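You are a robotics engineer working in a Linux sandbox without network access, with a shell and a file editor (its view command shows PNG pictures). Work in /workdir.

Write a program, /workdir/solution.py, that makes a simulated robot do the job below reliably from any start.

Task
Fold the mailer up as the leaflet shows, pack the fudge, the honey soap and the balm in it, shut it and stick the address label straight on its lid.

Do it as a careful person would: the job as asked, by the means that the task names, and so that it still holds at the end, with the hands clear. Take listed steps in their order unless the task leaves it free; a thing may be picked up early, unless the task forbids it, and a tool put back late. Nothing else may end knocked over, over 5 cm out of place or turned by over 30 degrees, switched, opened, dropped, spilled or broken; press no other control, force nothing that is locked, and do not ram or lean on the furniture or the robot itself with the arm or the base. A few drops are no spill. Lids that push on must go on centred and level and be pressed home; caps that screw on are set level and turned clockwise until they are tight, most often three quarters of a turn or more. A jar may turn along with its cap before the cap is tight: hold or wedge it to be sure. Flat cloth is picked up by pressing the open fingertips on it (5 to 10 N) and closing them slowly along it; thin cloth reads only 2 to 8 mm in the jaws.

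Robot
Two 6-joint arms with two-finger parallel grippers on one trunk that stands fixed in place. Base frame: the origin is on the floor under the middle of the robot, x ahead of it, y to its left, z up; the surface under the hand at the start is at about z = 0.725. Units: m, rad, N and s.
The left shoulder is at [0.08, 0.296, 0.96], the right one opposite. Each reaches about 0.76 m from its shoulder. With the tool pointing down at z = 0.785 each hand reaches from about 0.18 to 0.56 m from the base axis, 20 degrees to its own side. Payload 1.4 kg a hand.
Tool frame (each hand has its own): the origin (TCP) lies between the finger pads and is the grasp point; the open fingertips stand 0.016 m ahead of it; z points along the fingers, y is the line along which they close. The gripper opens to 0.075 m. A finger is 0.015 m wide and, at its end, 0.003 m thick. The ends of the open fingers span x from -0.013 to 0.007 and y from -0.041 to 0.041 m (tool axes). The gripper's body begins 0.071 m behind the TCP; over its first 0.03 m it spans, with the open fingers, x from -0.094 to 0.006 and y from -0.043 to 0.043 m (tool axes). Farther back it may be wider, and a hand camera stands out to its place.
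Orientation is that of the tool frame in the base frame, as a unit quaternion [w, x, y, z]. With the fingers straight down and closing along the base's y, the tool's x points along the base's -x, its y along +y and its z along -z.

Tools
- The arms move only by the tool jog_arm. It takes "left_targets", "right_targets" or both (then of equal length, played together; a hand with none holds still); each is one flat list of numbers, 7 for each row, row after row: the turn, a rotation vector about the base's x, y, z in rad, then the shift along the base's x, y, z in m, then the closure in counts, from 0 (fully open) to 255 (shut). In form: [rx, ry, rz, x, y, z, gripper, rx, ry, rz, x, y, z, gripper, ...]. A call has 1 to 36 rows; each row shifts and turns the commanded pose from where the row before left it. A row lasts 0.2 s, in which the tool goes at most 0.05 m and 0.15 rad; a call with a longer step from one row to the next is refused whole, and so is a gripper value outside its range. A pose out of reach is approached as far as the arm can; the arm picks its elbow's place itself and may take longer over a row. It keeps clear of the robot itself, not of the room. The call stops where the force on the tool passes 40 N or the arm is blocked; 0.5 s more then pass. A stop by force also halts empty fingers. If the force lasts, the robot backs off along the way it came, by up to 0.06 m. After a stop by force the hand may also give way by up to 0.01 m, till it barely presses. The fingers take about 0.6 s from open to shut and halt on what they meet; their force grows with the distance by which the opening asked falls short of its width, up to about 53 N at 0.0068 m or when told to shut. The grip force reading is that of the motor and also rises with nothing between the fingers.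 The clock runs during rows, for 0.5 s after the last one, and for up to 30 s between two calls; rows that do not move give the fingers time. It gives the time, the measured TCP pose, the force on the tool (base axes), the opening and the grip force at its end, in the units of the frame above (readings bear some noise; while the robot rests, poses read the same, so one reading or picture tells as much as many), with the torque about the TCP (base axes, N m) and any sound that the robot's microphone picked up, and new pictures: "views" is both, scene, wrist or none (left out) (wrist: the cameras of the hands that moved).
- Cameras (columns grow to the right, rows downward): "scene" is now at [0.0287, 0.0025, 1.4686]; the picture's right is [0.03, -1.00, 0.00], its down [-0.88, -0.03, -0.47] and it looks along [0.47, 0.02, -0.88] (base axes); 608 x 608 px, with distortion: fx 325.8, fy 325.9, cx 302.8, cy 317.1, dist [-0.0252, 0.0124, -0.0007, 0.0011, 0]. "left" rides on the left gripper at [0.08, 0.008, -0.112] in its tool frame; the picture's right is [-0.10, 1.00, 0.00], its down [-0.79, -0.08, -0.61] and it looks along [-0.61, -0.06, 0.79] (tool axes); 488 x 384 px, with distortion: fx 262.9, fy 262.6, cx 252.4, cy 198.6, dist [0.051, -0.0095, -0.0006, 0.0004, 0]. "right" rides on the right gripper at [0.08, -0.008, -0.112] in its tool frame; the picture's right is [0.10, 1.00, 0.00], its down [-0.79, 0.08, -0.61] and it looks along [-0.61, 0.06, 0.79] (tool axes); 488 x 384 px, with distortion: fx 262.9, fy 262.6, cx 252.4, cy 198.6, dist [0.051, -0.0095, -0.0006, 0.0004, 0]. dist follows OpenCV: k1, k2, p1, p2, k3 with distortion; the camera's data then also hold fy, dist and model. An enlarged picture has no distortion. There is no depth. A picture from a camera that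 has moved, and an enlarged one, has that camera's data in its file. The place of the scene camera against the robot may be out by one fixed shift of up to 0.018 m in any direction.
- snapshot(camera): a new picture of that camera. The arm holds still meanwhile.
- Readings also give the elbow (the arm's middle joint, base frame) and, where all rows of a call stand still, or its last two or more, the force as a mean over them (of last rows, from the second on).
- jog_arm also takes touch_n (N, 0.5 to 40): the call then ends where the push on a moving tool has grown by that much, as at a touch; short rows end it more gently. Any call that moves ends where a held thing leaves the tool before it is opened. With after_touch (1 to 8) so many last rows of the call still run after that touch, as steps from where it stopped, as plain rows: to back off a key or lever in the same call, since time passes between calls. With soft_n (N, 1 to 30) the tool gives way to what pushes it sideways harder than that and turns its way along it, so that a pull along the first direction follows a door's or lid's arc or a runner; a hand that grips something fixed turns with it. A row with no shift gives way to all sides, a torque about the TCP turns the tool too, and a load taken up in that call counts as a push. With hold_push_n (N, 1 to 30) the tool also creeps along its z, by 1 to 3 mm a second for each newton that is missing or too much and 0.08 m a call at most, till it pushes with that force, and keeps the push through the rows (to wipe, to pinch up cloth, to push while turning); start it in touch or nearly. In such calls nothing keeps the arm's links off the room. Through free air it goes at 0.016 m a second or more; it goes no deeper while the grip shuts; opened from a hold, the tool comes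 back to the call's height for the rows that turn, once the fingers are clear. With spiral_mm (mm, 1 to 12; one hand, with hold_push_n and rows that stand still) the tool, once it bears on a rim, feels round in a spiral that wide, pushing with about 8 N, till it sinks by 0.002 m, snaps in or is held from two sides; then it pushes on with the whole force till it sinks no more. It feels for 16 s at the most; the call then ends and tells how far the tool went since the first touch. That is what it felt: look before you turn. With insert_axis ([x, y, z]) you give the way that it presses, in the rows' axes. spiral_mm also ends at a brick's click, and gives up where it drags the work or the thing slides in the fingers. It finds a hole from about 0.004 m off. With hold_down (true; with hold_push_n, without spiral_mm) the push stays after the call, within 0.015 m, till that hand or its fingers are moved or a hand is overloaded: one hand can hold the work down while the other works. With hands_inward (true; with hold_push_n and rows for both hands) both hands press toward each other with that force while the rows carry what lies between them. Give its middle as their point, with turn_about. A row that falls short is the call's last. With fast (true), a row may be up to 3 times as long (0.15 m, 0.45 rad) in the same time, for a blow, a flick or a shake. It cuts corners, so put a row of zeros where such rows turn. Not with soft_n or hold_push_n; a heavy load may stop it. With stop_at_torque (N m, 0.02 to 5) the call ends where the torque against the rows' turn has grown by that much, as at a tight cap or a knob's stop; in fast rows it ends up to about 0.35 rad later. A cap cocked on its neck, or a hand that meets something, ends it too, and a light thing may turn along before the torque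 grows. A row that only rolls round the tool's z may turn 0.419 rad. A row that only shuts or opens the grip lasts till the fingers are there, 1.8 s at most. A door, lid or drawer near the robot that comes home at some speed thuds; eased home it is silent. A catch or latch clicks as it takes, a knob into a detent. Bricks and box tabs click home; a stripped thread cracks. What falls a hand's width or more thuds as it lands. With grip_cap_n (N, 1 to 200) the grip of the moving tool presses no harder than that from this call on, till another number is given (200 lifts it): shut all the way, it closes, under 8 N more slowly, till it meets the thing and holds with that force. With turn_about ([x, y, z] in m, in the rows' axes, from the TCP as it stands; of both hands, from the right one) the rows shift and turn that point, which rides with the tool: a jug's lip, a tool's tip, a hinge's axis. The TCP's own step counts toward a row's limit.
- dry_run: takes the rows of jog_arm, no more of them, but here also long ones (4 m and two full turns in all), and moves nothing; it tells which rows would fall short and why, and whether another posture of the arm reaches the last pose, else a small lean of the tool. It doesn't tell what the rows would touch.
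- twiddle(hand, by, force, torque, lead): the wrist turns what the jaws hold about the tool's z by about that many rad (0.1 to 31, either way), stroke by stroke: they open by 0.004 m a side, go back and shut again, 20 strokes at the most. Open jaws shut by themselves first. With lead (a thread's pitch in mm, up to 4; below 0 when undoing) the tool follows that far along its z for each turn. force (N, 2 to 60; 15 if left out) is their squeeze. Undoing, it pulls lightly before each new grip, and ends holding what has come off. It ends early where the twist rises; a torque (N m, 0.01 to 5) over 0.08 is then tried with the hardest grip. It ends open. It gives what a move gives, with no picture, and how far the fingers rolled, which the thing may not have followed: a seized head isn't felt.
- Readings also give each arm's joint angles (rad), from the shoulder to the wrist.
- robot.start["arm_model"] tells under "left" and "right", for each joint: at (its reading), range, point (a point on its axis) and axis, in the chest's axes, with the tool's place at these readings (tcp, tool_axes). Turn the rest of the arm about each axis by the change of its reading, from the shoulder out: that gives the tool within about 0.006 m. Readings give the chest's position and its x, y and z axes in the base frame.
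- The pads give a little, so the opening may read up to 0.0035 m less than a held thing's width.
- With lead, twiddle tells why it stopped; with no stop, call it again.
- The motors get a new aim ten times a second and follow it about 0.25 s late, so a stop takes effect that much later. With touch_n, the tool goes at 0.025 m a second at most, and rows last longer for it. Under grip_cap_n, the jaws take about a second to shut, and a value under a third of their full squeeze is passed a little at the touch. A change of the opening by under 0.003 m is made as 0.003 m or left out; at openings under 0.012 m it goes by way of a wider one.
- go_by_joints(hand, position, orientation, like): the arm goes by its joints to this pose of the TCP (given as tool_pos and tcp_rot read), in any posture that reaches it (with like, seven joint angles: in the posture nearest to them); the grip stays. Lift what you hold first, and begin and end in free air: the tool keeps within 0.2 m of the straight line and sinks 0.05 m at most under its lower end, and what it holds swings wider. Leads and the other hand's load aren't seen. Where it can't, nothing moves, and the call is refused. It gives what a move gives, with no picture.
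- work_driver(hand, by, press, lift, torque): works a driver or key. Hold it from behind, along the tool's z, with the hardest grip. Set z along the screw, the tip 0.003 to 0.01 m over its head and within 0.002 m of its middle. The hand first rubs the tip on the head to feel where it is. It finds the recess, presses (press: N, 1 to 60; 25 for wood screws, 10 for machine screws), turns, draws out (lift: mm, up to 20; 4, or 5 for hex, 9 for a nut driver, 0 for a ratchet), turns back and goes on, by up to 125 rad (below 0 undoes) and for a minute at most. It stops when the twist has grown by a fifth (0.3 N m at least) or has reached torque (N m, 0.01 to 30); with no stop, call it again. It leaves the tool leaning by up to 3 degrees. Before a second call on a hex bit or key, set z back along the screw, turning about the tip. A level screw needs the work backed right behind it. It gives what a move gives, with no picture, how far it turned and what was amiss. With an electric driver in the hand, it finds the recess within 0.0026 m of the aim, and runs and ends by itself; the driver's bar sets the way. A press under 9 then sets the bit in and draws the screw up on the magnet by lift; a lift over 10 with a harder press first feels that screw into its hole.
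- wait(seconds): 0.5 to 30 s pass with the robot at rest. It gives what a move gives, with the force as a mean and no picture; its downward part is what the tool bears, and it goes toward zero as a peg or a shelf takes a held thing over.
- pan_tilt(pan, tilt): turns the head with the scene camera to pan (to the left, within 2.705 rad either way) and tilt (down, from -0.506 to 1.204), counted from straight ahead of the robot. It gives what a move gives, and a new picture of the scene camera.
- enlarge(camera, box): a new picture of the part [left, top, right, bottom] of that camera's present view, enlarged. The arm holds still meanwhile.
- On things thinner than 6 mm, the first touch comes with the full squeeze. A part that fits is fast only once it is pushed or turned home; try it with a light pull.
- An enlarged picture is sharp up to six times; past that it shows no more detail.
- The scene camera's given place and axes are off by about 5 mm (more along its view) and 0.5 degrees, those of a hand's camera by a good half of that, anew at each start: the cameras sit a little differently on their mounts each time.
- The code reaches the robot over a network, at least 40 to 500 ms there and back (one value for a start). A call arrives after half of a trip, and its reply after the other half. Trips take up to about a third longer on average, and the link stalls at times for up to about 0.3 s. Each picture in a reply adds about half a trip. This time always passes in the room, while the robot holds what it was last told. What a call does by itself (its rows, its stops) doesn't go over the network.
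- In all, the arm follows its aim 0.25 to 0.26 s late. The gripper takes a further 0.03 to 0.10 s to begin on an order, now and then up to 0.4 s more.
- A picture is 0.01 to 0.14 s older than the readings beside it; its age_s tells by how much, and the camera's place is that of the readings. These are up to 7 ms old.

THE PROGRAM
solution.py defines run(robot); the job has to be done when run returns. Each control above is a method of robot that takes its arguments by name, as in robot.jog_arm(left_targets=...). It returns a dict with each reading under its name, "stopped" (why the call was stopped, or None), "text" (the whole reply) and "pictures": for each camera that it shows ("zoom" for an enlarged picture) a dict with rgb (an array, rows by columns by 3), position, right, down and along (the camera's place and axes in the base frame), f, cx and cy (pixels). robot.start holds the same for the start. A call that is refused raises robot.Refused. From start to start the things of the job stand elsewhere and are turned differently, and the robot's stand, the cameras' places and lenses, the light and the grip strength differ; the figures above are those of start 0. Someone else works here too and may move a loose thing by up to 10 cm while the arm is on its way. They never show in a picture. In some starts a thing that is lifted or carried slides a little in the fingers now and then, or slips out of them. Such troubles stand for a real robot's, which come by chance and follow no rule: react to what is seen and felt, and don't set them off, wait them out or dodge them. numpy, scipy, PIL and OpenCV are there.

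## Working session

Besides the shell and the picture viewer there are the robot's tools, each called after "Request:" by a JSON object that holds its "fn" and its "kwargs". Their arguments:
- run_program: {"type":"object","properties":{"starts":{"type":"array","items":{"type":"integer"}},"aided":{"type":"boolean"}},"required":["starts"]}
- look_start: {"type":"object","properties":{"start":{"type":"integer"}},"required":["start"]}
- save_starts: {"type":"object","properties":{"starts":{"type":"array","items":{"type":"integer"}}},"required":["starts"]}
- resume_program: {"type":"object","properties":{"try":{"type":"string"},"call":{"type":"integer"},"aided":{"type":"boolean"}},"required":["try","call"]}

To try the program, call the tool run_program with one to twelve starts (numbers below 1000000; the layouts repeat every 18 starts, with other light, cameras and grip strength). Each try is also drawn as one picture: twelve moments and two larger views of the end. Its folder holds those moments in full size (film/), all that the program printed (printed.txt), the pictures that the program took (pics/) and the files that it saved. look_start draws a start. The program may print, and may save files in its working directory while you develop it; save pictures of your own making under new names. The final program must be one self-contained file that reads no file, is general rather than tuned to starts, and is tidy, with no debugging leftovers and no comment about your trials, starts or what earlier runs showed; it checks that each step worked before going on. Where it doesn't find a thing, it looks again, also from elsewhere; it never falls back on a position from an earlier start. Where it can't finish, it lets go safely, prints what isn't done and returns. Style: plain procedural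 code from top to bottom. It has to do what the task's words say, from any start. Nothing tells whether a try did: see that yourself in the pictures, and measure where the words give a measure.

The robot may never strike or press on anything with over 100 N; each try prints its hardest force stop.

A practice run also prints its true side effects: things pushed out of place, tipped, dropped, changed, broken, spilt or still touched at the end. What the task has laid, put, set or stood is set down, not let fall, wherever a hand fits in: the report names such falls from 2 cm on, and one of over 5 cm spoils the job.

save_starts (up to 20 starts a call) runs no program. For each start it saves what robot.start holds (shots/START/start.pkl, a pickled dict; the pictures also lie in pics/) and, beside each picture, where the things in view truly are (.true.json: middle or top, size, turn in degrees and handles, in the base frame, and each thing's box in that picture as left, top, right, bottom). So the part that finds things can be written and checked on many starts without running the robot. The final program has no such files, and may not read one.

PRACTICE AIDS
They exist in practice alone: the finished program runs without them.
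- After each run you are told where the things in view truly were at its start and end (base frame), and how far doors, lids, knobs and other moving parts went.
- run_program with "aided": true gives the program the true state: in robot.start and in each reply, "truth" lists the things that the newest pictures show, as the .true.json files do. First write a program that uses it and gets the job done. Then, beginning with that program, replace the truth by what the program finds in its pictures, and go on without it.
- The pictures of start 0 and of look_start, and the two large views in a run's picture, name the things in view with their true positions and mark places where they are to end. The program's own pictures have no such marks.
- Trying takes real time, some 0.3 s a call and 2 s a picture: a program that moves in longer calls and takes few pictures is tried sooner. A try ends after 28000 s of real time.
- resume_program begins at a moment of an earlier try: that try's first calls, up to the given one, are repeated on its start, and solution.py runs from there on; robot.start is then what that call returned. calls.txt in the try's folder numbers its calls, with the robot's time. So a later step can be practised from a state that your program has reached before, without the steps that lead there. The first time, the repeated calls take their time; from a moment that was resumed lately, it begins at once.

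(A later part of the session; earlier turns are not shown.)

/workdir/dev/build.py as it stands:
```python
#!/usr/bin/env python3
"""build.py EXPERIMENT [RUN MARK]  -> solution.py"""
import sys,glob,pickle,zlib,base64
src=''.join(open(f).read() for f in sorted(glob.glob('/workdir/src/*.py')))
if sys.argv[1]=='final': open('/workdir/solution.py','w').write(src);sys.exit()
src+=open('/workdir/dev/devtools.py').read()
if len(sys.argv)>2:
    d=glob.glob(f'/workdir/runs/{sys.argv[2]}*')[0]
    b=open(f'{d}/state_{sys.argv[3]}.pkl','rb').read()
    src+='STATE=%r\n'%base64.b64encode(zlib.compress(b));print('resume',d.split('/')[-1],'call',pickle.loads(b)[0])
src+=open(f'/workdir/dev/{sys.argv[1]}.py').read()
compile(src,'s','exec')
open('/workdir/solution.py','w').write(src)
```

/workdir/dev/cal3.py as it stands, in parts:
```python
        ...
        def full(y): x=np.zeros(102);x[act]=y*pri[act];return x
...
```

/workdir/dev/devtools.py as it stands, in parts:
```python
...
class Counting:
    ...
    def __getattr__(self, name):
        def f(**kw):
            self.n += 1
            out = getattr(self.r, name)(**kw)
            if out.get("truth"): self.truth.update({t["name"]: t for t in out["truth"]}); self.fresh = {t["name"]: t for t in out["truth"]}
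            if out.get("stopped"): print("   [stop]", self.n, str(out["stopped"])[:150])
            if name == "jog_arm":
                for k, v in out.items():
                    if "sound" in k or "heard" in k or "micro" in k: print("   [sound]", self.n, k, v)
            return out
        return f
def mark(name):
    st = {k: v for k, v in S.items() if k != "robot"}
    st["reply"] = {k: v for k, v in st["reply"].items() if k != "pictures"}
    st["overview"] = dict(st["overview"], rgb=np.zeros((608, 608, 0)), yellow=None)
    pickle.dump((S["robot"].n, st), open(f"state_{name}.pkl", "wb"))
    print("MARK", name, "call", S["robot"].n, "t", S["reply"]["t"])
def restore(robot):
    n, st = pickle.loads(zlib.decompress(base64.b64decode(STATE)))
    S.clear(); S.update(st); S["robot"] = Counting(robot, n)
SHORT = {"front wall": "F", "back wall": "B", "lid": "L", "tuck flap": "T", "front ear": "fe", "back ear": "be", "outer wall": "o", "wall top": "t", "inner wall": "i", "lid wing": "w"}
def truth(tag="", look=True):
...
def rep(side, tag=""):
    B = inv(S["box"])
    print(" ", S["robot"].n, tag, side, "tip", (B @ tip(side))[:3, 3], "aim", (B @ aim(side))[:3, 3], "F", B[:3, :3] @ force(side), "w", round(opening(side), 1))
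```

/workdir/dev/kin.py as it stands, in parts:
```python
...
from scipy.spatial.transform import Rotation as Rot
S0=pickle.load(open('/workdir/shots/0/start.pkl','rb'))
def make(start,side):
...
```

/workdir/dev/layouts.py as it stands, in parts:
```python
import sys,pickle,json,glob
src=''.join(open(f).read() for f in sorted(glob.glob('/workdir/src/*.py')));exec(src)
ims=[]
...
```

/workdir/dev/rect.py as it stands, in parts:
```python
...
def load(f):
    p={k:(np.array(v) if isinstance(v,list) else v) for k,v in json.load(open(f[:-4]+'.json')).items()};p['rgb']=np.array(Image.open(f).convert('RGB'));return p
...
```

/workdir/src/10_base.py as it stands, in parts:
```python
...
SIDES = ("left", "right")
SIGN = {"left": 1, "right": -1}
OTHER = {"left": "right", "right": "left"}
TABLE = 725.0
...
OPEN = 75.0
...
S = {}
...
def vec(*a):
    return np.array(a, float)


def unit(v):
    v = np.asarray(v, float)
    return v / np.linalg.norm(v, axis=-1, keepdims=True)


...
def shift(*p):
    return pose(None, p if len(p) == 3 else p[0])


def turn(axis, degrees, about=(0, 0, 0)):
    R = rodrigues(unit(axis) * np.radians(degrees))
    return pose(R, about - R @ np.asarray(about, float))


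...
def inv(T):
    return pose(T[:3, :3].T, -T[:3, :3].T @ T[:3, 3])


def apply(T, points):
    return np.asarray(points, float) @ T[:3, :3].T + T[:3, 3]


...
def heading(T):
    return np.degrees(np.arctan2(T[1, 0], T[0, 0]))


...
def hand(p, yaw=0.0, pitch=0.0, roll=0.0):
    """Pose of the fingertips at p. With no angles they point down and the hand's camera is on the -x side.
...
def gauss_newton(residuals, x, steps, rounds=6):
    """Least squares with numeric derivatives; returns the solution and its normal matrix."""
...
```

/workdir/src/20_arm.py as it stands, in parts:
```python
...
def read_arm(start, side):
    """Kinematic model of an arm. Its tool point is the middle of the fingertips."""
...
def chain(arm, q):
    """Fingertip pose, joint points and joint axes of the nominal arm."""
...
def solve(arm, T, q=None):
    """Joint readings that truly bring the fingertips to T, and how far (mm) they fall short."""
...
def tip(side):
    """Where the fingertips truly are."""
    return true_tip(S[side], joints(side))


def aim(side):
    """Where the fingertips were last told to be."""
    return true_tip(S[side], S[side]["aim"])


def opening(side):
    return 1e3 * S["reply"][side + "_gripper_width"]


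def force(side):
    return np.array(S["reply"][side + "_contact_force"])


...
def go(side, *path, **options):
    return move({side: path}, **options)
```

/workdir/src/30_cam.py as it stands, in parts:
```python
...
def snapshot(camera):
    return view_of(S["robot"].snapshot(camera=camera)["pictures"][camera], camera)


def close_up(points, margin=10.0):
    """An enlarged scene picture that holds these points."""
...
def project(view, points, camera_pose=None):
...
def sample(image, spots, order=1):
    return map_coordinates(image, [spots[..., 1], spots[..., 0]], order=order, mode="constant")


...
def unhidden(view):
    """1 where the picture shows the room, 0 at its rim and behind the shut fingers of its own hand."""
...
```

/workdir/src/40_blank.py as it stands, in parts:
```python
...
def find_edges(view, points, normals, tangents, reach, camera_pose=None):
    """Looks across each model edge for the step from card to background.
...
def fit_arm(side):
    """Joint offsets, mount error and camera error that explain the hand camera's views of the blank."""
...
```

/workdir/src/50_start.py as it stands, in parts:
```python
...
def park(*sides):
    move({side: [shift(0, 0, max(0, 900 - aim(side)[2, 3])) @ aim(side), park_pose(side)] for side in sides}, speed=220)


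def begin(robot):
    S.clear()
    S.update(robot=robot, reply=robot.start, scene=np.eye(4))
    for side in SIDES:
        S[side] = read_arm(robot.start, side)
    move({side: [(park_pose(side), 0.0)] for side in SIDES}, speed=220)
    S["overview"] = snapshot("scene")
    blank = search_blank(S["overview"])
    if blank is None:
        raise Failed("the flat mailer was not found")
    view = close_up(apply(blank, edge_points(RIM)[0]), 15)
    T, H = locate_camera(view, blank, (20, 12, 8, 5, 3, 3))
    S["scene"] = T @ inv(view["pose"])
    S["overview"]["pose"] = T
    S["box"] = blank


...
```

Request:
{"fn": "resume_program", "kwargs": {"try": "018_start0", "call": 135}}

```text
start 0: the program ran to its end; ended at 556 s after 1 calls; force stops 0; side effects: gift is still touched; picture: runs/019_start0/film.png
truly, at the start (base frame, m): mailer middle [0.406, -0.031, 0.726], turned -90.0 degrees; fudge middle [0.55, 0.192, 0.734], turned 158.0 degrees; mailer inside top [0.41, -0.031, 0.728], turned -90.0 degrees; honey soap middle [0.38, 0.367, 0.734], turned -55.0 degrees; balm middle [0.502, 0.295, 0.734], turned 175.0 degrees; address label middle [0.464, -0.336, 0.8], turned -123.0 degrees; mailer left inner wall middle [0.405, 0.164, 0.726], turned to 0.0 degrees (shut 90.0, open 0.0); mailer left wall top middle [0.405, 0.129, 0.726], turned to 0.0 degrees (shut 90.0, open 0.0); mailer left outer wall middle [0.406, 0.094, 0.726], turned to -0.0 degrees (shut 90.0, open 0.0); label feeder middle [0.498, -0.358, 0.762], turned -123.0 degrees; mailer left front ear middle [0.319, 0.084, 0.726], turned to -0.0 degrees (shut 90.0, open 0.0); mailer left back ear middle [0.492, 0.085, 0.726], turned to 0.0 degrees (shut 90.0, open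 0.0); mailer left lid wing middle [0.58, 0.075, 0.726], turned to 0.0 degrees (shut 90.0, open 0.0); mailer front wall middle [0.318, -0.031, 0.726], turned to 0.0 degrees (shut 90.0, open 0.0); mailer right inner wall middle [0.406, -0.225, 0.726], turned to 0.0 degrees (shut 90.0, open 0.0); mailer back wall middle [0.494, -0.03, 0.726], turned to -0.0 degrees (shut 90.0, open 0.0)
truly, at the end (base frame, m): mailer middle [0.426, -0.035, 0.726], turned -81.0 degrees; fudge middle [0.55, 0.192, 0.734], turned 158.0 degrees; mailer inside top [0.43, -0.034, 0.728], turned -81.0 degrees; honey soap middle [0.38, 0.367, 0.734], turned -55.0 degrees; balm middle [0.502, 0.295, 0.734], turned 175.0 degrees; mailer left back ear middle [0.492, 0.093, 0.727], turned to 0.8 degrees (shut 90.0, open 0.0); mailer back wall middle [0.513, -0.02, 0.727], turned to 0.2 degrees (shut 90.0, open 0.0); mailer left outer wall middle [0.405, 0.089, 0.727], turned to 0.6 degrees (shut 90.0, open 0.0); mailer front wall middle [0.372, -0.043, 0.758], turned to 94.4 degrees (shut 90.0, open 0.0); mailer right front ear middle [0.375, -0.154, 0.758], turned to -38.4 degrees (shut 90.0, open 0.0); mailer left wall top middle [0.4, 0.123, 0.727], turned to 0.2 degrees (shut 90.0, open 0.0); mailer left front ear middle [0.339, 0.062, 0.758], turned to -38.4 degrees (shut 90.0, open 0.0); mailer left inner wall middle [0.394, 0.157, 0.728], turned to 0.1 degrees (shut 90.0, open 0.0); mailer left lid wing middle [0.581, 0.098, 0.727], turned to -0.0 degrees (shut 90.0, open 0.0); mailer lid middle [0.598, -0.006, 0.727], turned to -0.2 degrees (shut 90.0, open 0.0); mailer right outer wall middle [0.446, -0.158, 0.727], turned to 0.7 degrees (shut 90.0, open 0.0)
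truly, parts that move: mailer left inner wall turns from 90 (shut) to 0 (open) degrees: 0 at the start, 0 to 0.1 on the way, 0.1 at the end; mailer left wall top turns from 90 (shut) to 0 (open) degrees: 0 at the start, 0 to 0.2 on the way, 0.2 at the end; mailer left outer wall turns from 90 (shut) to 0 (open) degrees: -0 at the start, -0 to 0.7 on the way, 0.6 at the end; mailer left front ear turns from 90 (shut) to 0 (open) degrees: -0 at the start, -68 to -0 on the way, -38.4 at the end; mailer left back ear turns from 90 (shut) to 0 (open) degrees: 0 at the start, 0 to 0.8 on the way, 0.8 at the end; mailer left lid wing turns from 90 (shut) to 0 (open) degrees: 0 at the start, 0 to 0 on the way, -0 at the end; mailer front wall turns from 90 (shut) to 0 (open) degrees: 0 at the start, 0 to 157.8 on the way, 94.4 at the end; mailer right inner wall turns from 90 (shut) to 0 (open) degrees: 0 at the start, 0 to 0 on the way, -0 at the end
  136  right tip [-76.3 -45.   79.6] aim [-23.1 -45.   34.8] F [-2.7 -2.5  0.3] w 0.0
t: 555.6
left_tool_pos: [0.452, 0.0163, 0.744]
left_tcp_rot: [0.036, 0.352, 0.935, -0.002]
left_contact_force: [0.5, -1.0, 13.2]
left_torque: [0.11, 0.06, 0.0]
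left_gripper_width: 0.0
left_gripper_force: 40.9
left_joint angles: [0.639, 1.211, 0.0, 0.866, 0.993, 1.585, -0.08]
left_elbow: [0.2741, 0.1409, 1.0531]
right_tool_pos: [0.3293, -0.0722, 0.824]
right_tcp_rot: [-0.067, 0.719, -0.69, 0.058]
right_contact_force: [-2.6, -2.6, 0.3]
right_torque: [-0.02, -0.02, -0.03]
right_gripper_width: 0.0
right_gripper_force: 40.8
right_joint angles: [0.846, 0.461, 0.0, 1.916, 0.635, 1.693, -0.773]
right_elbow: [0.1511, -0.1969, 1.197]
right hand out of reach, approached as far as the arm can: row 7 (row 7: the arm would meet the other arm; short by 0.018 m and 0.07 rad)
right joints allow a turn about the tool's z of: [0.0, -1.222]
chest position: [-0.0001, -0.0001, 0.9599]
chest axes: [[1.0, 0.0, 0.0002], [0.0, 1.0, 0.0], [-0.0002, 0.0, 1.0]]
head pan, tilt: [0.033, 1.079]
['stopped', 'text', 't', 'left_tool_pos', 'left_tcp_rot', 'left_contact_force', 'left_torque', 'left_gripper_width', 'left_gripper_force', 'left_joint angles', 'left_elbow', 'right_tool_pos', 'right_tcp_rot', 'right_contact_force', 'right_torque', 'right_gripper_width', 'right_gripper_force', 'right_joint angles', 'right_elbow', 'right hand out of reach, approached as far as the arm can', "right joints allow a turn about the tool's z of", 'chest position', 'chest axes', 'head pan, tilt', 'pictures']
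  136  left tip [48.4 59.6  2. ] aim [45. 60. -8.] F [ 0.5 -1.  13.2] w 0.0
```

```bash
cd /workdir
cat > src/35_model.py <<'EOF'


# ---------------------------------------------------------------- the mailer's panels and creases

CARD = 3.0
HALF_PANELS = {  # parent, crease's axis, a point on it, outline of the left half or left panel on the flat blank
    "floor": (None, Y, (0, 0), [(-56.5, 0), (-56.5, 93.4), (56.5, 93.4), (56.5, 0)]),
    "front": ("floor", Y, (-56.5, 0), [(-108.2, 0), (-111.3, 7.4), (-118.7, 10.5), (-118.7, 90.3), (-56.5, 90.3), (-56.5, 0)]),
    "back": ("floor", -Y, (56.5, 0), [(56.5, 0), (56.5, 90.3), (119.06, 90.3), (119.06, 0)]),
    "lid": ("back", -Y, (119.06, 0), [(119.06, 0), (119.06, 83.6), (228.6, 83.6), (228.6, 0)]),
    "tuck": ("lid", -Y, (228.6, 0), [(228.6, 0), (228.6, 77.6), (266, 77.6), (275, 75.2), (282.8, 68), (286, 60), (286, 0)]),
    "front ear": ("front", X, (0, 89.85), [(-116.9, 89.85), (-115, 117.8), (-101.8, 142.3), (-63.6, 142.3), (-59.8, 138.6), (-59.8, 89.85)]),
    "back ear": ("back", X, (0, 89.85), [(59.8, 89.85), (59.8, 138.6), (63.6, 142.3), (101.8, 142.3), (115, 117.8), (116.9, 89.85)]),
    "wing": ("lid", X, (0, 82.1), [(122, 82.1), (126.6, 99.2), (133.8, 109.6), (143.9, 119), (156, 127.8), (169.2, 136.3),
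                                   (203.8, 136.3), (223.2, 82.1)]),
    "outer": ("floor", X, (0, 93.4), [(-57.9, 93.4), (-57.9, 156.3), (57.9, 156.3), (57.9, 93.4)]),
    "top": ("outer", X, (0, 156.3), [(-53.8, 156.3), (-53.8, 163.1), (53.8, 163.1), (53.8, 156.3)]),
    "inner": ("top", X, (0, 163.1), [(-53.6, 163.1), (-50.9, 224), (50.9, 224), (53.6, 163.1)]),
}


def build_panels():
    panels = {}
    for name, (parent, axis, (u, v), half) in HALF_PANELS.items():
        half = np.array(half, float)
        if v == 0:
            panels[name] = (parent, axis, vec(u, 0, CARD / 2), np.vstack([half, half[-2:0:-1] * [1, -1]]))
        for side in SIDES if v else ():
            above = parent if parent in panels else f"{side} {parent}"
            panels[f"{side} {name}"] = (above, SIGN[side] * axis, vec(0, SIGN[side] * v, CARD / 2), (half * [1, SIGN[side]])[::SIGN[side]])
    return panels


PANELS = build_panels()


def panel_pose(name, angles):
    """Carries points of a panel from the flat blank to their place in the mailer's frame."""
    parent, axis, point, _ = PANELS[name]
    return np.eye(4) if parent is None else panel_pose(parent, angles) @ turn(axis, angles.get(name, 0.0), point)
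EOF
sed -i '/^CARD = 3.0$/d' src/40_blank.py
cat > dev/off.py <<'EOF'
"""offline: exec this to get the source, arms of start 0 and clearance checks"""
import sys,pickle,json,glob
exec(''.join(open(f).read() for f in sorted(glob.glob('/workdir/src/*.py'))))
np.set_printoptions(precision=1, suppress=True, linewidth=220)
_st=pickle.load(open('/workdir/shots/0/start.pkl','rb'))
for _s in SIDES: S[_s]=read_arm(_st,_s)
def line(a,b,r,step=8):
    a,b=vec(*a),vec(*b);n=int(np.linalg.norm(b-a)/step)+2
    return [(*(a+(b-a)*t),r) for t in np.linspace(0,1,n)]
def hand_balls(w):
    out={}
    for nm,sg in(('fA',-1),('fB',1)):
        P=[]
        for h in list(range(1,30,4))+list(range(30,75,6)):
            t=np.interp(h,[0,15,28,42,58,68],[3,5,8,13,19,24]);xb=np.interp(h,[0,20,40,60,70],[-4,-24,-42,-62,-95])
            for y in(1,t-1): P+=line((6,sg*(w/2+y),-h),(xb+1,sg*(w/2+y),-h),1,6)
        out[nm]=np.array(P)
    hw=max(43,w/2+24);P=[]
    for y in np.linspace(-43+12,43-12,6):P+=line((-88,y,-88),(-6,y,-88),12)
    for sg in(-1,1):P+=line((-93,sg*(hw-7),-78),(-1,sg*(hw-7),-78),7)
    out['plate']=np.array(P)
    out['motor']=np.array(line((-44,0,-110),(-44,0,-185),31)+line((-82,0,-105),(-82,0,-115),15))
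    out['cam']=np.array(line((-15,0,-137),(85,0,-137),5)+[(85,0,-137,16)])
    return out
def balls(side,q,w):
    T,pts,ax=chain(S[side],q)
    out={k:np.c_[apply(T,v[:,:3]),v[:,3]] for k,v in hand_balls(w).items()}
    c=apply(T,(-44,0,-183));o=-ax[4]
    out['wrist']=np.array(line(c+30*o,c+62*o,35)+line(c+45*o,pts[3],38))
    out['fore']=np.array(line(pts[3],pts[2],40,15));out['upper']=np.array(line(pts[2],pts[1],42,15))
    return out
def poly_dist(P,poly):
    a=poly;b=np.roll(poly,-1,0);d=b-a
    t=np.clip(((P[:,None]-a)*d).sum(2)/((d*d).sum(1)+1e-9),0,1)
    dist=np.linalg.norm(P[:,None]-(a+t[...,None]*d),axis=2).min(1)
    cross=((a[:,1]>P[:,None,1])!=(b[:,1]>P[:,None,1]))&(P[:,None,0]<a[:,0]+(P[:,None,1]-a[:,1])*d[:,0]/(d[:,1]+1e-9))
    return np.where(cross.sum(1)%2==1,0,dist)
def report(side,T,w,box,angles,skip=(),other=None,margin=6,q0=None):
    q,e=solve(S[side],T,S[side]['at'] if q0 is None else q0)
    lo,hi=S[side]['range'].T;m=np.degrees(np.minimum(q-lo,hi-q))
    msg=[f'UNREACH {e:.0f}'] if e>1 else []
    msg.append(f'j{m.argmin()+1}:{m.min():.0f}')
    B=balls(side,q,w)
    for k,v in B.items():
        z=(v[:,2]-v[:,3]).min()-TABLE
        if z<margin and k[0]!='f' or z<-1: msg.append(f'{k}-table {z:.0f}')
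        if k!='upper':
            d=(np.hypot(np.maximum(v[:,0]-165,0),np.maximum(np.abs(v[:,2]-892)-12,0))-v[:,3]).min()
            if d<15: msg.append(f'{k}-robot {d:.0f}')
        for nm in PANELS if angles is not None else ():
            if k in('fA','fB') and nm in skip: continue
            L=apply(inv(box@panel_pose(nm,angles)),v[:,:3])
            d=(np.hypot(poly_dist(L[:,:2],PANELS[nm][3]),np.maximum(np.abs(L[:,2]-1.5)-1.5,0))-v[:,3]).min()
            if d<(margin if k not in('fA','fB') else 1): msg.append(f'{k}-{nm} {d:.0f}')
    if other is not None:
        os_=OTHER[side];qo,_=solve(S[os_],other[0],S[os_]['at']);O=balls(os_,qo,other[1]);best=(1e9,)
        for k,v in B.items():
            for k2,v2 in O.items():
                best=min(best,((np.linalg.norm(v[:,None,:3]-v2[None,:,:3],axis=2)-v[:,None,3]-v2[None,:,3]).min(),k,k2))
        msg.append(f'other {best[0]:.0f} {best[1]}/{best[2]}')
    return ', '.join(msg),q
EOF
cat > /tmp/a.py <<'EOF'
exec(open('/workdir/dev/off.py').read())
# beyond-vertical tilt limit (tips toward robot along -x) for the left arm, by tip place and sideways lean
for lean in (0,45):
  print('lean',lean)
  for y in (-50,50,120,200):
    row=[]
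    for x in (250,300,350,400,450,500,550):
        best=None
        for t in range(-40,61,5):
            T=shift(x,y,760)@turn(Y,t)@turn(X,-lean)@hand((0,0,0),-60)
            if solve(S['left'],T,S['left']['at'])[1]<1: best=t
        row.append(best)
    print(y,row)
EOF
python3 /tmp/a.py
```

```text
lean 0
-50 [30, 20, 10, 0, -10, -25, -35]
50 [45, 35, 25, 15, 5, -5, -15]
120 [50, 40, 30, 25, 15, 5, -10]
200 [55, 45, 35, 30, 20, 10, 0]
lean 45
-50 [60, 60, 55, 40, 25, 10, -5]
50 [60, 60, 55, 45, 30, 15, 5]
120 [60, 60, 50, 40, 30, 20, 5]
200 [60, 55, 45, 35, 25, 15, 5]
```

```bash
cd /workdir && cat > src/45_track.py <<'EOF'


# ---------------------------------------------------------------- following the mailer as it is folded

def rim_samples(outline, spacing=5.0):
    """Points along a panel's outline on both faces, with the outline's direction at each."""
    points, tangents = [], []
    for a, b in zip(outline, np.roll(outline, -1, 0)):
        count = int(np.linalg.norm(b - a) / spacing)
        for k in range(count):
            points += [(*(a + (b - a) * (k + 0.5) / count), w) for w in (0.0, CARD)]
            tangents += [(*unit(b - a), 0.0)] * 2
    return np.array(points), np.array(tangents)


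RIMS = {name: rim_samples(panel[3]) for name, panel in PANELS.items()}


def corners(name, box, angles):
    outline = PANELS[name][3]
    return apply(box @ panel_pose(name, angles), [(*p, w) for w in (0.0, CARD) for p in outline])


def silhouette(view, box, angles):
    mask = np.zeros(view["yellow"].shape, np.uint8)
    for name in PANELS:
        hull = cv2.convexHull(np.clip(project(view, corners(name, box, angles)), -4000, 4000).astype(np.float32))
        cv2.fillConvexPoly(mask, np.round(hull * 16).astype(np.int32), 1, shift=4)
    return mask


def placed_rims(box, angles):
    poses = {name: box @ panel_pose(name, angles) for name in PANELS}
    points = np.vstack([apply(poses[name], RIMS[name][0]) for name in PANELS])
    tangents = np.vstack([RIMS[name][1] @ poses[name][:3, :3].T for name in PANELS])
    middles = np.vstack([[apply(poses[name], RIMS[name][0].mean(0))] * len(RIMS[name][0]) for name in PANELS])
    return points, tangents, unit(points - middles)


def fit_mailer(view, box, angles, loose, reaches=(30, 20, 12, 8, 5, 3, 3)):
    """The pose, and the crease angles named in loose (with their spreads), that match the card's silhouette.

    Also gives the share of the silhouette that was found where it should be.
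    """
    names = list(loose)
    spread = np.r_[20, 20, 8, [loose[name] for name in names]]

    def state(x):
        return box @ shift(x[0], x[1], 0) @ turn(Z, x[2]), {**angles, **{n: angles.get(n, 0.0) + d for n, d in zip(names, x[3:])}}

    x = np.zeros(len(spread))
    for reach in reaches:
        points, tangents, outward = placed_rims(*state(x))
        spots, across, found = find_edges(view, points, outward, tangents, reach)
        model = project(view, points)
        rim = (sample(silhouette(view, *state(x)), model + 2.0 * across, 0) == 0) & (sample(unhidden(view), model, 0) == 1)
        found &= rim

        def miss(x):
            return ((project(view, placed_rims(*state(x))[0][found]) - spots[found]) * across[found]).sum(1)

        for _ in range(2):
            scale = max(0.7, (reach - 2) / 4)
            weight = 0.4 / scale / np.sqrt(1 + (miss(x) / scale) ** 2)
            x, _ = gauss_newton(lambda x: np.r_[weight * miss(x), x / spread], x, np.full(len(x), 0.01), 1)
    return (*state(x), (np.abs(miss(x)) < 1.5).sum() / max(1, rim.sum()))


def look_at_mailer(**loose):
    """Updates the mailer's pose and creases from the scene camera."""
    view = close_up(np.vstack([corners(name, S["box"], S["angles"]) for name in PANELS]), 12)
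    spreads = {name: 8.0 for name, angle in S["angles"].items() if angle}
    S["box"], S["angles"], share = fit_mailer(view, S["box"], S["angles"], {**spreads, **loose})
    return share
EOF
cat > src/60_fold.py <<'EOF'


# ---------------------------------------------------------------- ways of handling card

def rest_angle(greatest):
    """Where a crease comes back to after it has been held at this angle."""
    return 0.626 * greatest - 4.0


def finger_at(T, finger, width):
    """The hand's pose that brings the inner tip of one finger (+1 on the tool's y side, else -1) to T."""
    return T @ shift(0, -finger * width / 2, 0)


def pause(seconds):
    S["reply"] = S["robot"].wait(seconds=seconds)


def drag(side, goal):
    """Slides the mailer over the table under two fingertips."""
    grip = hand((0, 0, CARD), -SIGN[side] * 0)
    go(side, (S["box"] @ shift(0, 0, 100) @ grip, OPEN), S["box"] @ shift(0, 0, 10) @ grip, speed=200)
    go(side, S["box"] @ shift(0, 0, -6) @ grip, speed=40)
    go(side, goal @ shift(0, 0, -6) @ grip, speed=50, settle=1)
    go(side, shift(0, 0, 8) @ tip(side), speed=40)
    go(side, shift(0, 0, 100) @ aim(side), speed=200)
    S["box"] = goal


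def prise(side, heel, edge, stroke, tilt=0.0, squeeze=9.0, press=9.0):
    """Raises a flat panel: one fingertip stands at heel, the other closes on the edge, and the hand rolls over."""
    heel, edge = vec(*heel, CARD), vec(*edge, CARD)
    out = unit(edge - heel)
    finger = 1 if out[1] > 0 else -1
    yaw = np.degrees(np.arctan2(finger * out[1], finger * out[0])) - 90
    stand = S["box"] @ hand(heel, yaw, 0, -finger * 1.0) @ shift(0, -finger * OPEN / 2, 0)
    stand = S["box"] @ finger_at(hand(heel, yaw, tilt, -finger * 1.0), -finger, OPEN)
    go(side, (shift(0, 0, 60) @ stand, OPEN), shift(0, 0, 6) @ stand, speed=200, settle=1)
    off = shift((stand[:3, 3] - tip(side)[:3, 3]) * [1, 1, 0])
    go(side, shift(0, 0, -press) @ off @ stand, speed=40); rep(side, "down")
    span = np.linalg.norm(edge - heel)
    closed = shift(0, 0, -press) @ off @ S["box"] @ finger_at(hand(heel, yaw, tilt, -finger * 1.0), -finger, span)
    go(side, (closed, span - 6), grip_cap_n=squeeze, settle=1); rep(side, "closed")
    axis, pivot = S["box"][:3, :3] @ np.cross(out, Z), apply(shift(0, 0, -press) @ off @ S["box"], heel)
    go(side, *[turn(axis, a, pivot) @ closed for a in np.linspace(0, stroke, 9)[1:]], speed=100, settle=2); rep(side, "rolled"); truth()
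    pause(4); rep(side, "held"); truth()
    go(side, OPEN, grip_cap_n=200)
    go(side, shift(0, 0, 60) @ aim(side), speed=100)
EOF
python3 - <<'EOF'
s=open('/workdir/src/50_start.py').read()
s=s.replace('''    S["box"] = blank\n''','''    S["box"], S["angles"] = blank, {}\n''')
open('/workdir/src/50_start.py','w').write(s)
s=open('/workdir/dev/devtools.py').read()
s=s.replace('''            if name == "jog_arm":
''','''            for k, v in out.items():
                if "out of reach" in k: print("   [SHORT]", self.n, k[:5], v[:150])
            if name == "jog_arm":
''')
s+='''
def show(tag=""):
    B = S["box"]
    print("  SEEN", tag, B[:2, 3], round(heading(B), 1), {k: round(v) for k, v in S["angles"].items() if abs(v) > 0.5})
def overlay(name, view=None):
    view = view or close_up(np.vstack([corners(n, S["box"], S["angles"]) for n in PANELS]), 12)
    im = view["rgb"].astype(np.uint8).copy()
    for n in PANELS:
        c = project(view, corners(n, S["box"], S["angles"])); k = len(c) // 2
        cv2.polylines(im, [np.round(c[k:] * 16).astype(np.int32)], True, (255, 0, 0), 1, cv2.LINE_AA, 4)
    cv2.imwrite(name + ".png", im[..., ::-1])
def photo(name, camera=None):
    v = snapshot(camera) if camera else close_up(apply(S["box"], [(-130, -170, 0), (-130, 170, 0), (120, 170, 150), (120, -170, 150)]))
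    cv2.imwrite(name + ".png", v["rgb"].astype(np.uint8)[..., ::-1])
'''
open('/workdir/dev/devtools.py','w').write(s)
EOF
cat > dev/x2.py <<'EOF'
def run(robot):
    restore(robot); S["angles"] = {}
    for sd in SIDES: fit_arm(sd)
    show(); print(look_at_mailer()); show(); truth()
    drag("right", shift(385, -20, TABLE)); park("right")
    print(look_at_mailer()); show(); truth()
    mark("dragged")
    prise("left", (84, 78), (84, 142.3), 45)
    truth("free")
    mark("ear")
    park("left")
    S["angles"]["left back ear"] = 20.
    print(look_at_mailer(**{"left back ear": 25})); show(); overlay("a")
EOF
python3 dev/build.py x2 005 cal
```

```text
resume 005_start0 call 23
```

Request:
{"fn": "resume_program", "kwargs": {"try": "005_start0", "call": 23, "aided": true}}

```text
start 0: the program crashed; ended at 83 s after 13 calls; force stops 0; side effects: gift back is still touched; gift left back ear is still touched; picture: runs/020_start0/film.png
truly, at the start (base frame, m): mailer middle [0.406, -0.031, 0.726], turned -90.0 degrees; fudge middle [0.55, 0.192, 0.734], turned 158.0 degrees; mailer inside top [0.41, -0.031, 0.728], turned -90.0 degrees; honey soap middle [0.38, 0.367, 0.734], turned -55.0 degrees; balm middle [0.502, 0.295, 0.734], turned 175.0 degrees; address label middle [0.464, -0.336, 0.8], turned -123.0 degrees; mailer left inner wall middle [0.405, 0.164, 0.726], turned to 0.0 degrees (shut 90.0, open 0.0); mailer left wall top middle [0.405, 0.129, 0.726], turned to 0.0 degrees (shut 90.0, open 0.0); mailer left outer wall middle [0.406, 0.094, 0.726], turned to -0.0 degrees (shut 90.0, open 0.0); label feeder middle [0.498, -0.358, 0.762], turned -123.0 degrees; mailer left front ear middle [0.319, 0.084, 0.726],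 turned to -0.0 degrees (shut 90.0, open 0.0); mailer left back ear middle [0.492, 0.085, 0.726], turned to 0.0 degrees (shut 90.0, open 0.0); mailer left lid wing middle [0.58, 0.075, 0.726], turned to 0.0 degrees (shut 90.0, open 0.0); mailer front wall middle [0.318, -0.031, 0.726], turned to 0.0 degrees (shut 90.0, open 0.0); mailer right inner wall middle [0.406, -0.225, 0.726], turned to 0.0 degrees (shut 90.0, open 0.0); mailer back wall middle [0.494, -0.03, 0.726], turned to -0.0 degrees (shut 90.0, open 0.0)
truly, at the end (base frame, m): mailer middle [0.387, -0.021, 0.727], turned -90.0 degrees; fudge middle [0.55, 0.192, 0.734], turned 158.0 degrees; mailer inside top [0.391, -0.021, 0.728], turned -90.0 degrees; honey soap middle [0.38, 0.367, 0.734], turned -55.0 degrees; balm middle [0.502, 0.295, 0.734], turned 175.0 degrees; address label middle [0.464, -0.336, 0.8], turned -123.0 degrees; mailer left back ear middle [0.473, 0.095, 0.727], turned to 0.2 degrees (shut 90.0, open 0.0); mailer left outer wall middle [0.387, 0.104, 0.727], turned to 0.0 degrees (shut 90.0, open 0.0); mailer left lid wing middle [0.562, 0.086, 0.727], turned to 0.1 degrees (shut 90.0, open 0.0); mailer left wall top middle [0.386, 0.139, 0.727], turned to -0.0 degrees (shut 90.0, open 0.0); mailer back wall middle [0.476, -0.02, 0.726], turned to 0.0 degrees (shut 90.0, open 0.0); mailer left inner wall middle [0.386, 0.174, 0.727], turned to -0.0 degrees (shut 90.0, open 0.0); mailer lid middle [0.562, -0.02, 0.727], turned to 0.0 degrees (shut 90.0, open 0.0); mailer left front ear middle [0.3, 0.094, 0.727], turned to 0.0 degrees (shut 90.0, open 0.0); mailer front wall middle [0.3, -0.021, 0.727], turned to 0.1 degrees (shut 90.0, open 0.0); mailer tuck flap middle [0.645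, -0.019, 0.727], turned to -0.0 degrees (shut 90.0, open 0.0)
truly, parts that move: mailer left inner wall turns from 90 (shut) to 0 (open) degrees: 0 at the start, 0 to 0 on the way, -0 at the end; mailer left wall top turns from 90 (shut) to 0 (open) degrees: 0 at the start, 0 to 0 on the way, -0 at the end; mailer left outer wall turns from 90 (shut) to 0 (open) degrees: -0 at the start, -0 to -0 on the way, 0 at the end; mailer left front ear turns from 90 (shut) to 0 (open) degrees: -0 at the start, -0 to -0 on the way, 0 at the end; mailer left back ear turns from 90 (shut) to 0 (open) degrees: 0 at the start, 0 to 0.2 on the way, 0.2 at the end; mailer left lid wing turns from 90 (shut) to 0 (open) degrees: 0 at the start, 0 to 0.1 on the way, 0.1 at the end; mailer front wall turns from 90 (shut) to 0 (open) degrees: 0 at the start, 0 to 0.1 on the way, 0.1 at the end; mailer right inner wall turns from 90 (shut) to 0 (open) degrees: 0 at the start, 0 to 0 on the way, 0 at the end
  SEEN  [426. -32.] 0.0 {}
0.9137254901960784
  SEEN  [426.4 -32. ] -0.0 {}
T 25  box[406, -31, 726],-90,0
0.9108527131782945
  SEEN  [408.1 -23.5] 0.1 {}
T 33  box[387, -22, 727],-90,0
MARK dragged call 33 t 76.4
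  35 down left tip [ 81.6 113.9   1.1] aim [ 83.5 116.7  -6.7] F [ 4.8 -2.  11. ] w 74.7
  36 closed left tip [ 81.5 111.5   1.4] aim [ 83.5 111.3  -6.6] F [ 0.5  2.1 10.2] w 64.4
Traceback (most recent call last):
  File "solution.py", line 750, in run
    prise("left", (84, 78), (84, 142.3), 45)
    ~~~~~^^^^^^^^^^^^^^^^^^^^^^^^^^^^^^^^^^^
  File "solution.py", line 679, in prise
    go(side, *[turn(axis, a, pivot) @ closed for a in np.linspace(0, stroke, 9)[1:]], speed=100, settle=2); rep(side, "rolled"); truth()
    ~~^^^^^^^^^^^^^^^^^^^^^^^^^^^^^^^^^^^^^^^^^^^^^^^^^^^^^^^^^^^^^^^^^^^^^^^^^^^^^^^^^^^^^^^^^^^^^^^^^^^^
  File "solution.py", line 281, in go
    return move({side: path}, **options)
  File "solution.py", line 230, in move
    plans = {side: waypoints(side, path, speed) for side, path in paths.items()}
                   ~~~~~~~~~^^^^^^^^^^^^^^^^^^^
  File "solution.py", line 222, in waypoints
    raise Failed(f"the {side} hand cannot reach {np.round(goal[:3, 3])}")
<run_path>.Failed: the left hand cannot reach [491.  84. 734.]
```

```bash
cd /workdir && cat > /tmp/a.py <<'EOF'
exec(open('/workdir/dev/off.py').read())
def maxroll(side,box,heel,edge,tilt,flip=1):
    heel,edge=vec(*heel,3),vec(*edge,3);out=unit(edge-heel)
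    finger=flip*(1 if out[1]>0 else -1)
    yaw=np.degrees(np.arctan2(finger*out[1],finger*out[0]))-90
    T=box@finger_at(hand(heel,yaw,tilt,0),-finger,64)
    best=-1;q=S[side]['at']
    for a in range(0,61,5):
        q,e=solve(S[side],turn(box[:3,:3]@np.cross(out,Z),a,apply(box,heel))@T,q)
        if e>1:break
        best=a
    return best
for name,heel,edge in(('back ear',(84,78),(84,142)),('front ear',(-84,78),(-84,142)),('inner',(0,152),(0,224))):
  print(name,'left side; tilts 0,15,30 for left arm | right arm')
  for x in(300,350,400,450):
    print(x,*[f"y{y}:"+str([maxroll(s,shift(x,y,725),heel,edge,t) for s in SIDES for t in(0,15,30)]) for y in(-80,0,80)])
EOF
python3 /tmp/a.py
```

```text
back ear left side; tilts 0,15,30 for left arm | right arm
300 y-80:[20, 35, 45, 60, 60, 60] y0:[35, 50, 60, -1, 60, 60] y80:[50, 60, 60, -1, -1, -1]
350 y-80:[10, 30, 40, 60, 60, 60] y0:[30, 45, 60, -1, -1, 60] y80:[45, 60, 60, -1, -1, -1]
400 y-80:[-1, 15, 35, -1, 60, 60] y0:[15, 35, 55, -1, -1, 60] y80:[30, 55, 60, -1, -1, -1]
450 y-80:[-1, 5, 25, -1, -1, 60] y0:[-1, 20, 45, -1, -1, -1] y80:[5, 40, 60, -1, -1, -1]
front ear left side; tilts 0,15,30 for left arm | right arm
300 y-80:[40, 45, 45, 60, 55, 50] y0:[50, 55, 60, 60, 60, 60] y80:[60, 60, 60, 60, 60, 60]
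350 y-80:[35, 40, 45, 60, 60, 55] y0:[50, 55, 60, 60, 60, 60] y80:[60, 60, 60, -1, 60, 60]
400 y-80:[30, 40, 45, 60, 60, 60] y0:[45, 50, 60, 60, 60, 60] y80:[55, 60, 60, -1, -1, 60]
450 y-80:[25, 35, 45, 60, 60, 60] y0:[40, 50, 60, -1, 60, 60] y80:[50, 60, 60, -1, -1, 60]
inner left side; tilts 0,15,30 for left arm | right arm
300 y-80:[45, 50, 60, 60, 60, 60] y0:[55, 60, 60, -1, 60, 60] y80:[60, 60, 60, -1, -1, -1]
350 y-80:[40, 50, 60, 60, 60, 60] y0:[50, 60, 60, -1, -1, 60] y80:[60, 60, 60, -1, -1, -1]
400 y-80:[35, 45, 60, -1, 60, 60] y0:[45, 60, 60, -1, -1, -1] y80:[60, 60, 60, -1, -1, -1]
450 y-80:[25, 40, 55, -1, -1, 60] y0:[40, 55, 60, -1, -1, -1] y80:[55, 60, 60, -1, -1, -1]
```

```bash
cd /workdir && python3 - <<'EOF'
s=open('/workdir/src/60_fold.py').read()
a=s.index('def drag');b=s.index('def prise')
s=s[:a]+'''def steer(side, goal, axes=(1, 1, 1), rounds=2, most=25.0, **options):
    """Leads the soft arm on until its fingertips are truly at the goal along these axes."""
    for _ in range(rounds):
        miss = (goal[:3, 3] - tip(side)[:3, 3]) * axes
        if np.linalg.norm(miss) < 0.7:
            break
        go(side, shift(miss * min(1, most / np.linalg.norm(miss))) @ aim(side), speed=50, **options)


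def drag(side, goal):
    """Slides the mailer over the table under two fingertips."""
    grip = hand((0, 0, CARD))
    go(side, (S["box"] @ shift(0, 0, 100) @ grip, OPEN), S["box"] @ shift(0, 0, 10) @ grip, speed=200)
    go(side, S["box"] @ shift(0, 0, -4) @ grip, speed=40)
    held = inv(S["box"]) @ tip(side)
    go(side, goal @ shift(0, 0, -4) @ grip, speed=50)
    steer(side, goal @ held, (1, 1, 0), 3); rep(side)
    go(side, shift(0, 0, -4) @ tip(side), shift(0, 0, 8) @ tip(side), speed=40)
    go(side, shift(0, 0, 100) @ aim(side), speed=200)
    S["box"] = goal


'''+s[b:]
s=s.replace('''    stand = S["box"] @ hand(heel, yaw, 0, -finger * 1.0) @ shift(0, -finger * OPEN / 2, 0)\n''','')
open('/workdir/src/60_fold.py','w').write(s)
s=open('/workdir/dev/x2.py').read()
s=s.replace('(84, 142.3), 45)','(84, 142.3), 45, 25)').replace('shift(385, -20, TABLE)','shift(385, 0, TABLE)')
open('/workdir/dev/x2.py','w').write(s)
EOF
python3 dev/build.py x2 005 cal
```

```text
resume 005_start0 call 23
```

Request:
{"fn": "resume_program", "kwargs": {"try": "005_start0", "call": 23, "aided": true}}

```text
start 0: the program ran to its end; ended at 101 s after 26 calls; force stops 0; side effects: none; picture: runs/021_start0/film.png
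truly, at the start (base frame, m): mailer middle [0.406, -0.031, 0.726], turned -90.0 degrees; fudge middle [0.55, 0.192, 0.734], turned 158.0 degrees; mailer inside top [0.41, -0.031, 0.728], turned -90.0 degrees; honey soap middle [0.38, 0.367, 0.734], turned -55.0 degrees; balm middle [0.502, 0.295, 0.734], turned 175.0 degrees; address label middle [0.464, -0.336, 0.8], turned -123.0 degrees; mailer left inner wall middle [0.405, 0.164, 0.726], turned to 0.0 degrees (shut 90.0, open 0.0); mailer left wall top middle [0.405, 0.129, 0.726], turned to 0.0 degrees (shut 90.0, open 0.0); mailer left outer wall middle [0.406, 0.094, 0.726], turned to -0.0 degrees (shut 90.0, open 0.0); label feeder middle [0.498, -0.358, 0.762], turned -123.0 degrees; mailer left front ear middle [0.319, 0.084, 0.726], turned to -0.0 degrees (shut 90.0, open 0.0); mailer left back ear middle [0.492, 0.085, 0.726], turned to 0.0 degrees (shut 90.0, open 0.0); mailer left lid wing middle [0.58, 0.075, 0.726], turned to 0.0 degrees (shut 90.0, open 0.0); mailer front wall middle [0.318, -0.031, 0.726], turned to 0.0 degrees (shut 90.0, open 0.0); mailer right inner wall middle [0.406, -0.225, 0.726], turned to 0.0 degrees (shut 90.0, open 0.0); mailer back wall middle [0.494, -0.03, 0.726], turned to -0.0 degrees (shut 90.0, open 0.0)
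truly, at the end (base frame, m): mailer middle [0.378, -0.001, 0.726], turned -90.0 degrees; fudge middle [0.55, 0.192, 0.734], turned 158.0 degrees; mailer inside top [0.382, -0.001, 0.728], turned -90.0 degrees; honey soap middle [0.38, 0.367, 0.734], turned -55.0 degrees; balm middle [0.502, 0.295, 0.734], turned 175.0 degrees; address label middle [0.464, -0.336, 0.8], turned -123.0 degrees; label feeder middle [0.498, -0.358, 0.762], turned -123.0 degrees; mailer left inner wall middle [0.379, 0.193, 0.727], turned to 0.0 degrees (shut 90.0, open 0.0); mailer right inner wall middle [0.376, -0.195, 0.727], turned to 0.0 degrees (shut 90.0, open 0.0); mailer left wall top middle [0.379, 0.159, 0.727], turned to 0.0 degrees (shut 90.0, open 0.0); mailer right wall top middle [0.376, -0.161, 0.726], turned to -0.0 degrees (shut 90.0, open 0.0); mailer left front ear middle [0.292, 0.115, 0.727], turned to 0.0 degrees (shut 90.0, open 0.0)
truly, parts that move: mailer left inner wall turns from 90 (shut) to 0 (open) degrees: 0 at the start, 0 to 0 on the way, 0 at the end; mailer left wall top turns from 90 (shut) to 0 (open) degrees: 0 at the start, 0 to 0 on the way, 0 at the end; mailer left outer wall turns from 90 (shut) to 0 (open) degrees: -0 at the start, -0 to 0.1 on the way, 0 at the end; mailer left front ear turns from 90 (shut) to 0 (open) degrees: -0 at the start, -0 to -0 on the way, 0 at the end; mailer left back ear turns from 90 (shut) to 0 (open) degrees: 0 at the start, 0 to 16.2 on the way, 16.2 at the end; mailer left lid wing turns from 90 (shut) to 0 (open) degrees: 0 at the start, 0 to 0.2 on the way, 0.2 at the end; mailer front wall turns from 90 (shut) to 0 (open) degrees: 0 at the start, 0 to 0.1 on the way, 0.1 at the end; mailer right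 inner wall turns from 90 (shut) to 0 (open) degrees: 0 at the start, 0 to 0 on the way, 0 at the end
  SEEN  [426. -32.] 0.0 {}
0.9096267190569745
  SEEN  [426.4 -32. ] -0.0 {}
T 25  box[406, -31, 726],-90,0
  31  right tip [-42.   34.7   3.2] aim [-54.1  30.8  -1. ] F [5.  1.6 8.8] w 75.0
0.9007633587786259
  SEEN  [394.8  -8.3] 0.3 {}
T 36  box[374, -7, 726],-90,0
MARK dragged call 36 t 79.5
  38 down left tip [ 82.1 114.8   2.3] aim [ 86.5 117.9  -6.6] F [-10.9   4.8  29.6] w 74.3
  39 closed left tip [ 81.1 109.3   2.2] aim [ 86.4 112.5  -6.5] F [-8.3  6.9 27.6] w 67.6
  40 rolled left tip [ 86.1 105.   27.5] aim [ 86.4 103.5  16.4] F [-3.1  1.8  9.1] w 58.9
T 41  box[378, -1, 727],-90,0 Lbe=16
  42 held left tip [ 86.6 104.9  27.7] aim [ 86.4 103.5  16.4] F [-3.5 -0.5  9.5] w 58.9
T 43  box[378, -1, 727],-90,0 Lbe=16
T 46 free box[378, -1, 726],-90,0 Lbe=16
MARK ear call 46 t 96.2
0.9213483146067416
  SEEN  [398.4  -2.2] -0.6 {'left back ear': 18}
```

```bash
cd /workdir && python3 - <<'EOF'
s=open('/workdir/src/60_fold.py').read()
a=s.index('def prise')
s=s[:a]+'''def prise(side, heel, edge, stroke, tilt=0.0, squeeze=9.0, press=7.0, lean=1.0):
    """Raises a flat panel: one fingertip stands at heel, the other closes on the edge, and the hand rolls over."""
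    heel, edge = vec(*heel, CARD), vec(*edge, CARD)
    out = unit(edge - heel)
    finger = 1 if out[1] > 0 else -1
    yaw = np.degrees(np.arctan2(finger * out[1], finger * out[0])) - 90
    axis = S["box"][:3, :3] @ np.cross(out, Z)
    foot = turn(axis, -lean, apply(S["box"], heel)) @ S["box"] @ hand(heel, yaw, tilt)
    stand = finger_at(foot, -finger, OPEN)
    go(side, (shift(0, 0, 60) @ stand, OPEN), shift(0, 0, 5) @ stand, speed=200, settle=1)
    steer(side, shift(0, 0, 5) @ stand)
    foot = shift(0, 0, -5 - press) @ aim(side) @ inv(stand) @ foot
    go(side, finger_at(foot, -finger, OPEN), speed=40); rep(side, "down")
    span = np.linalg.norm(edge - heel)
    closed = finger_at(foot, -finger, span)
    go(side, (closed, span - 10), grip_cap_n=squeeze, settle=2); rep(side, "closed")
    for a in np.linspace(0, stroke, 5)[1:]:
        go(side, turn(axis, a, foot[:3, 3]) @ closed, speed=100); print("   ", a, opening(side), S["reply"][side + "_gripper_force"], force(side), end=""); truth()
    pause(4); truth("held")
    go(side, OPEN, grip_cap_n=200)
    go(side, shift(0, 0, 60) @ aim(side), speed=100)
'''
open('/workdir/src/60_fold.py','w').write(s)
EOF
cat > dev/x2.py <<'EOF'
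def run(robot):
    restore(robot)
    prise("left", (84, 78), (84, 142.3), 45, 25, 15); park("left"); truth("free"); look_at_mailer(**{"left back ear": 25}); show()
    prise("left", (-84, 78), (-84, 142.3), 45, 0, 9); park("left"); truth("free"); look_at_mailer(**{"left front ear": 25}); show()
    prise("right", (-84, -78), (-84, -142.3), 45, 0, 15); park("right"); truth("free"); look_at_mailer(**{"right front ear": 25}); show()
    prise("right", (84, -78), (84, -142.3), 45, 25, 9, lean=3); park("right"); truth("free"); look_at_mailer(**{"right back ear": 25}); show()
EOF
python3 dev/build.py x2 021 dragged
```

```text
resume 021_start0 call 36
```

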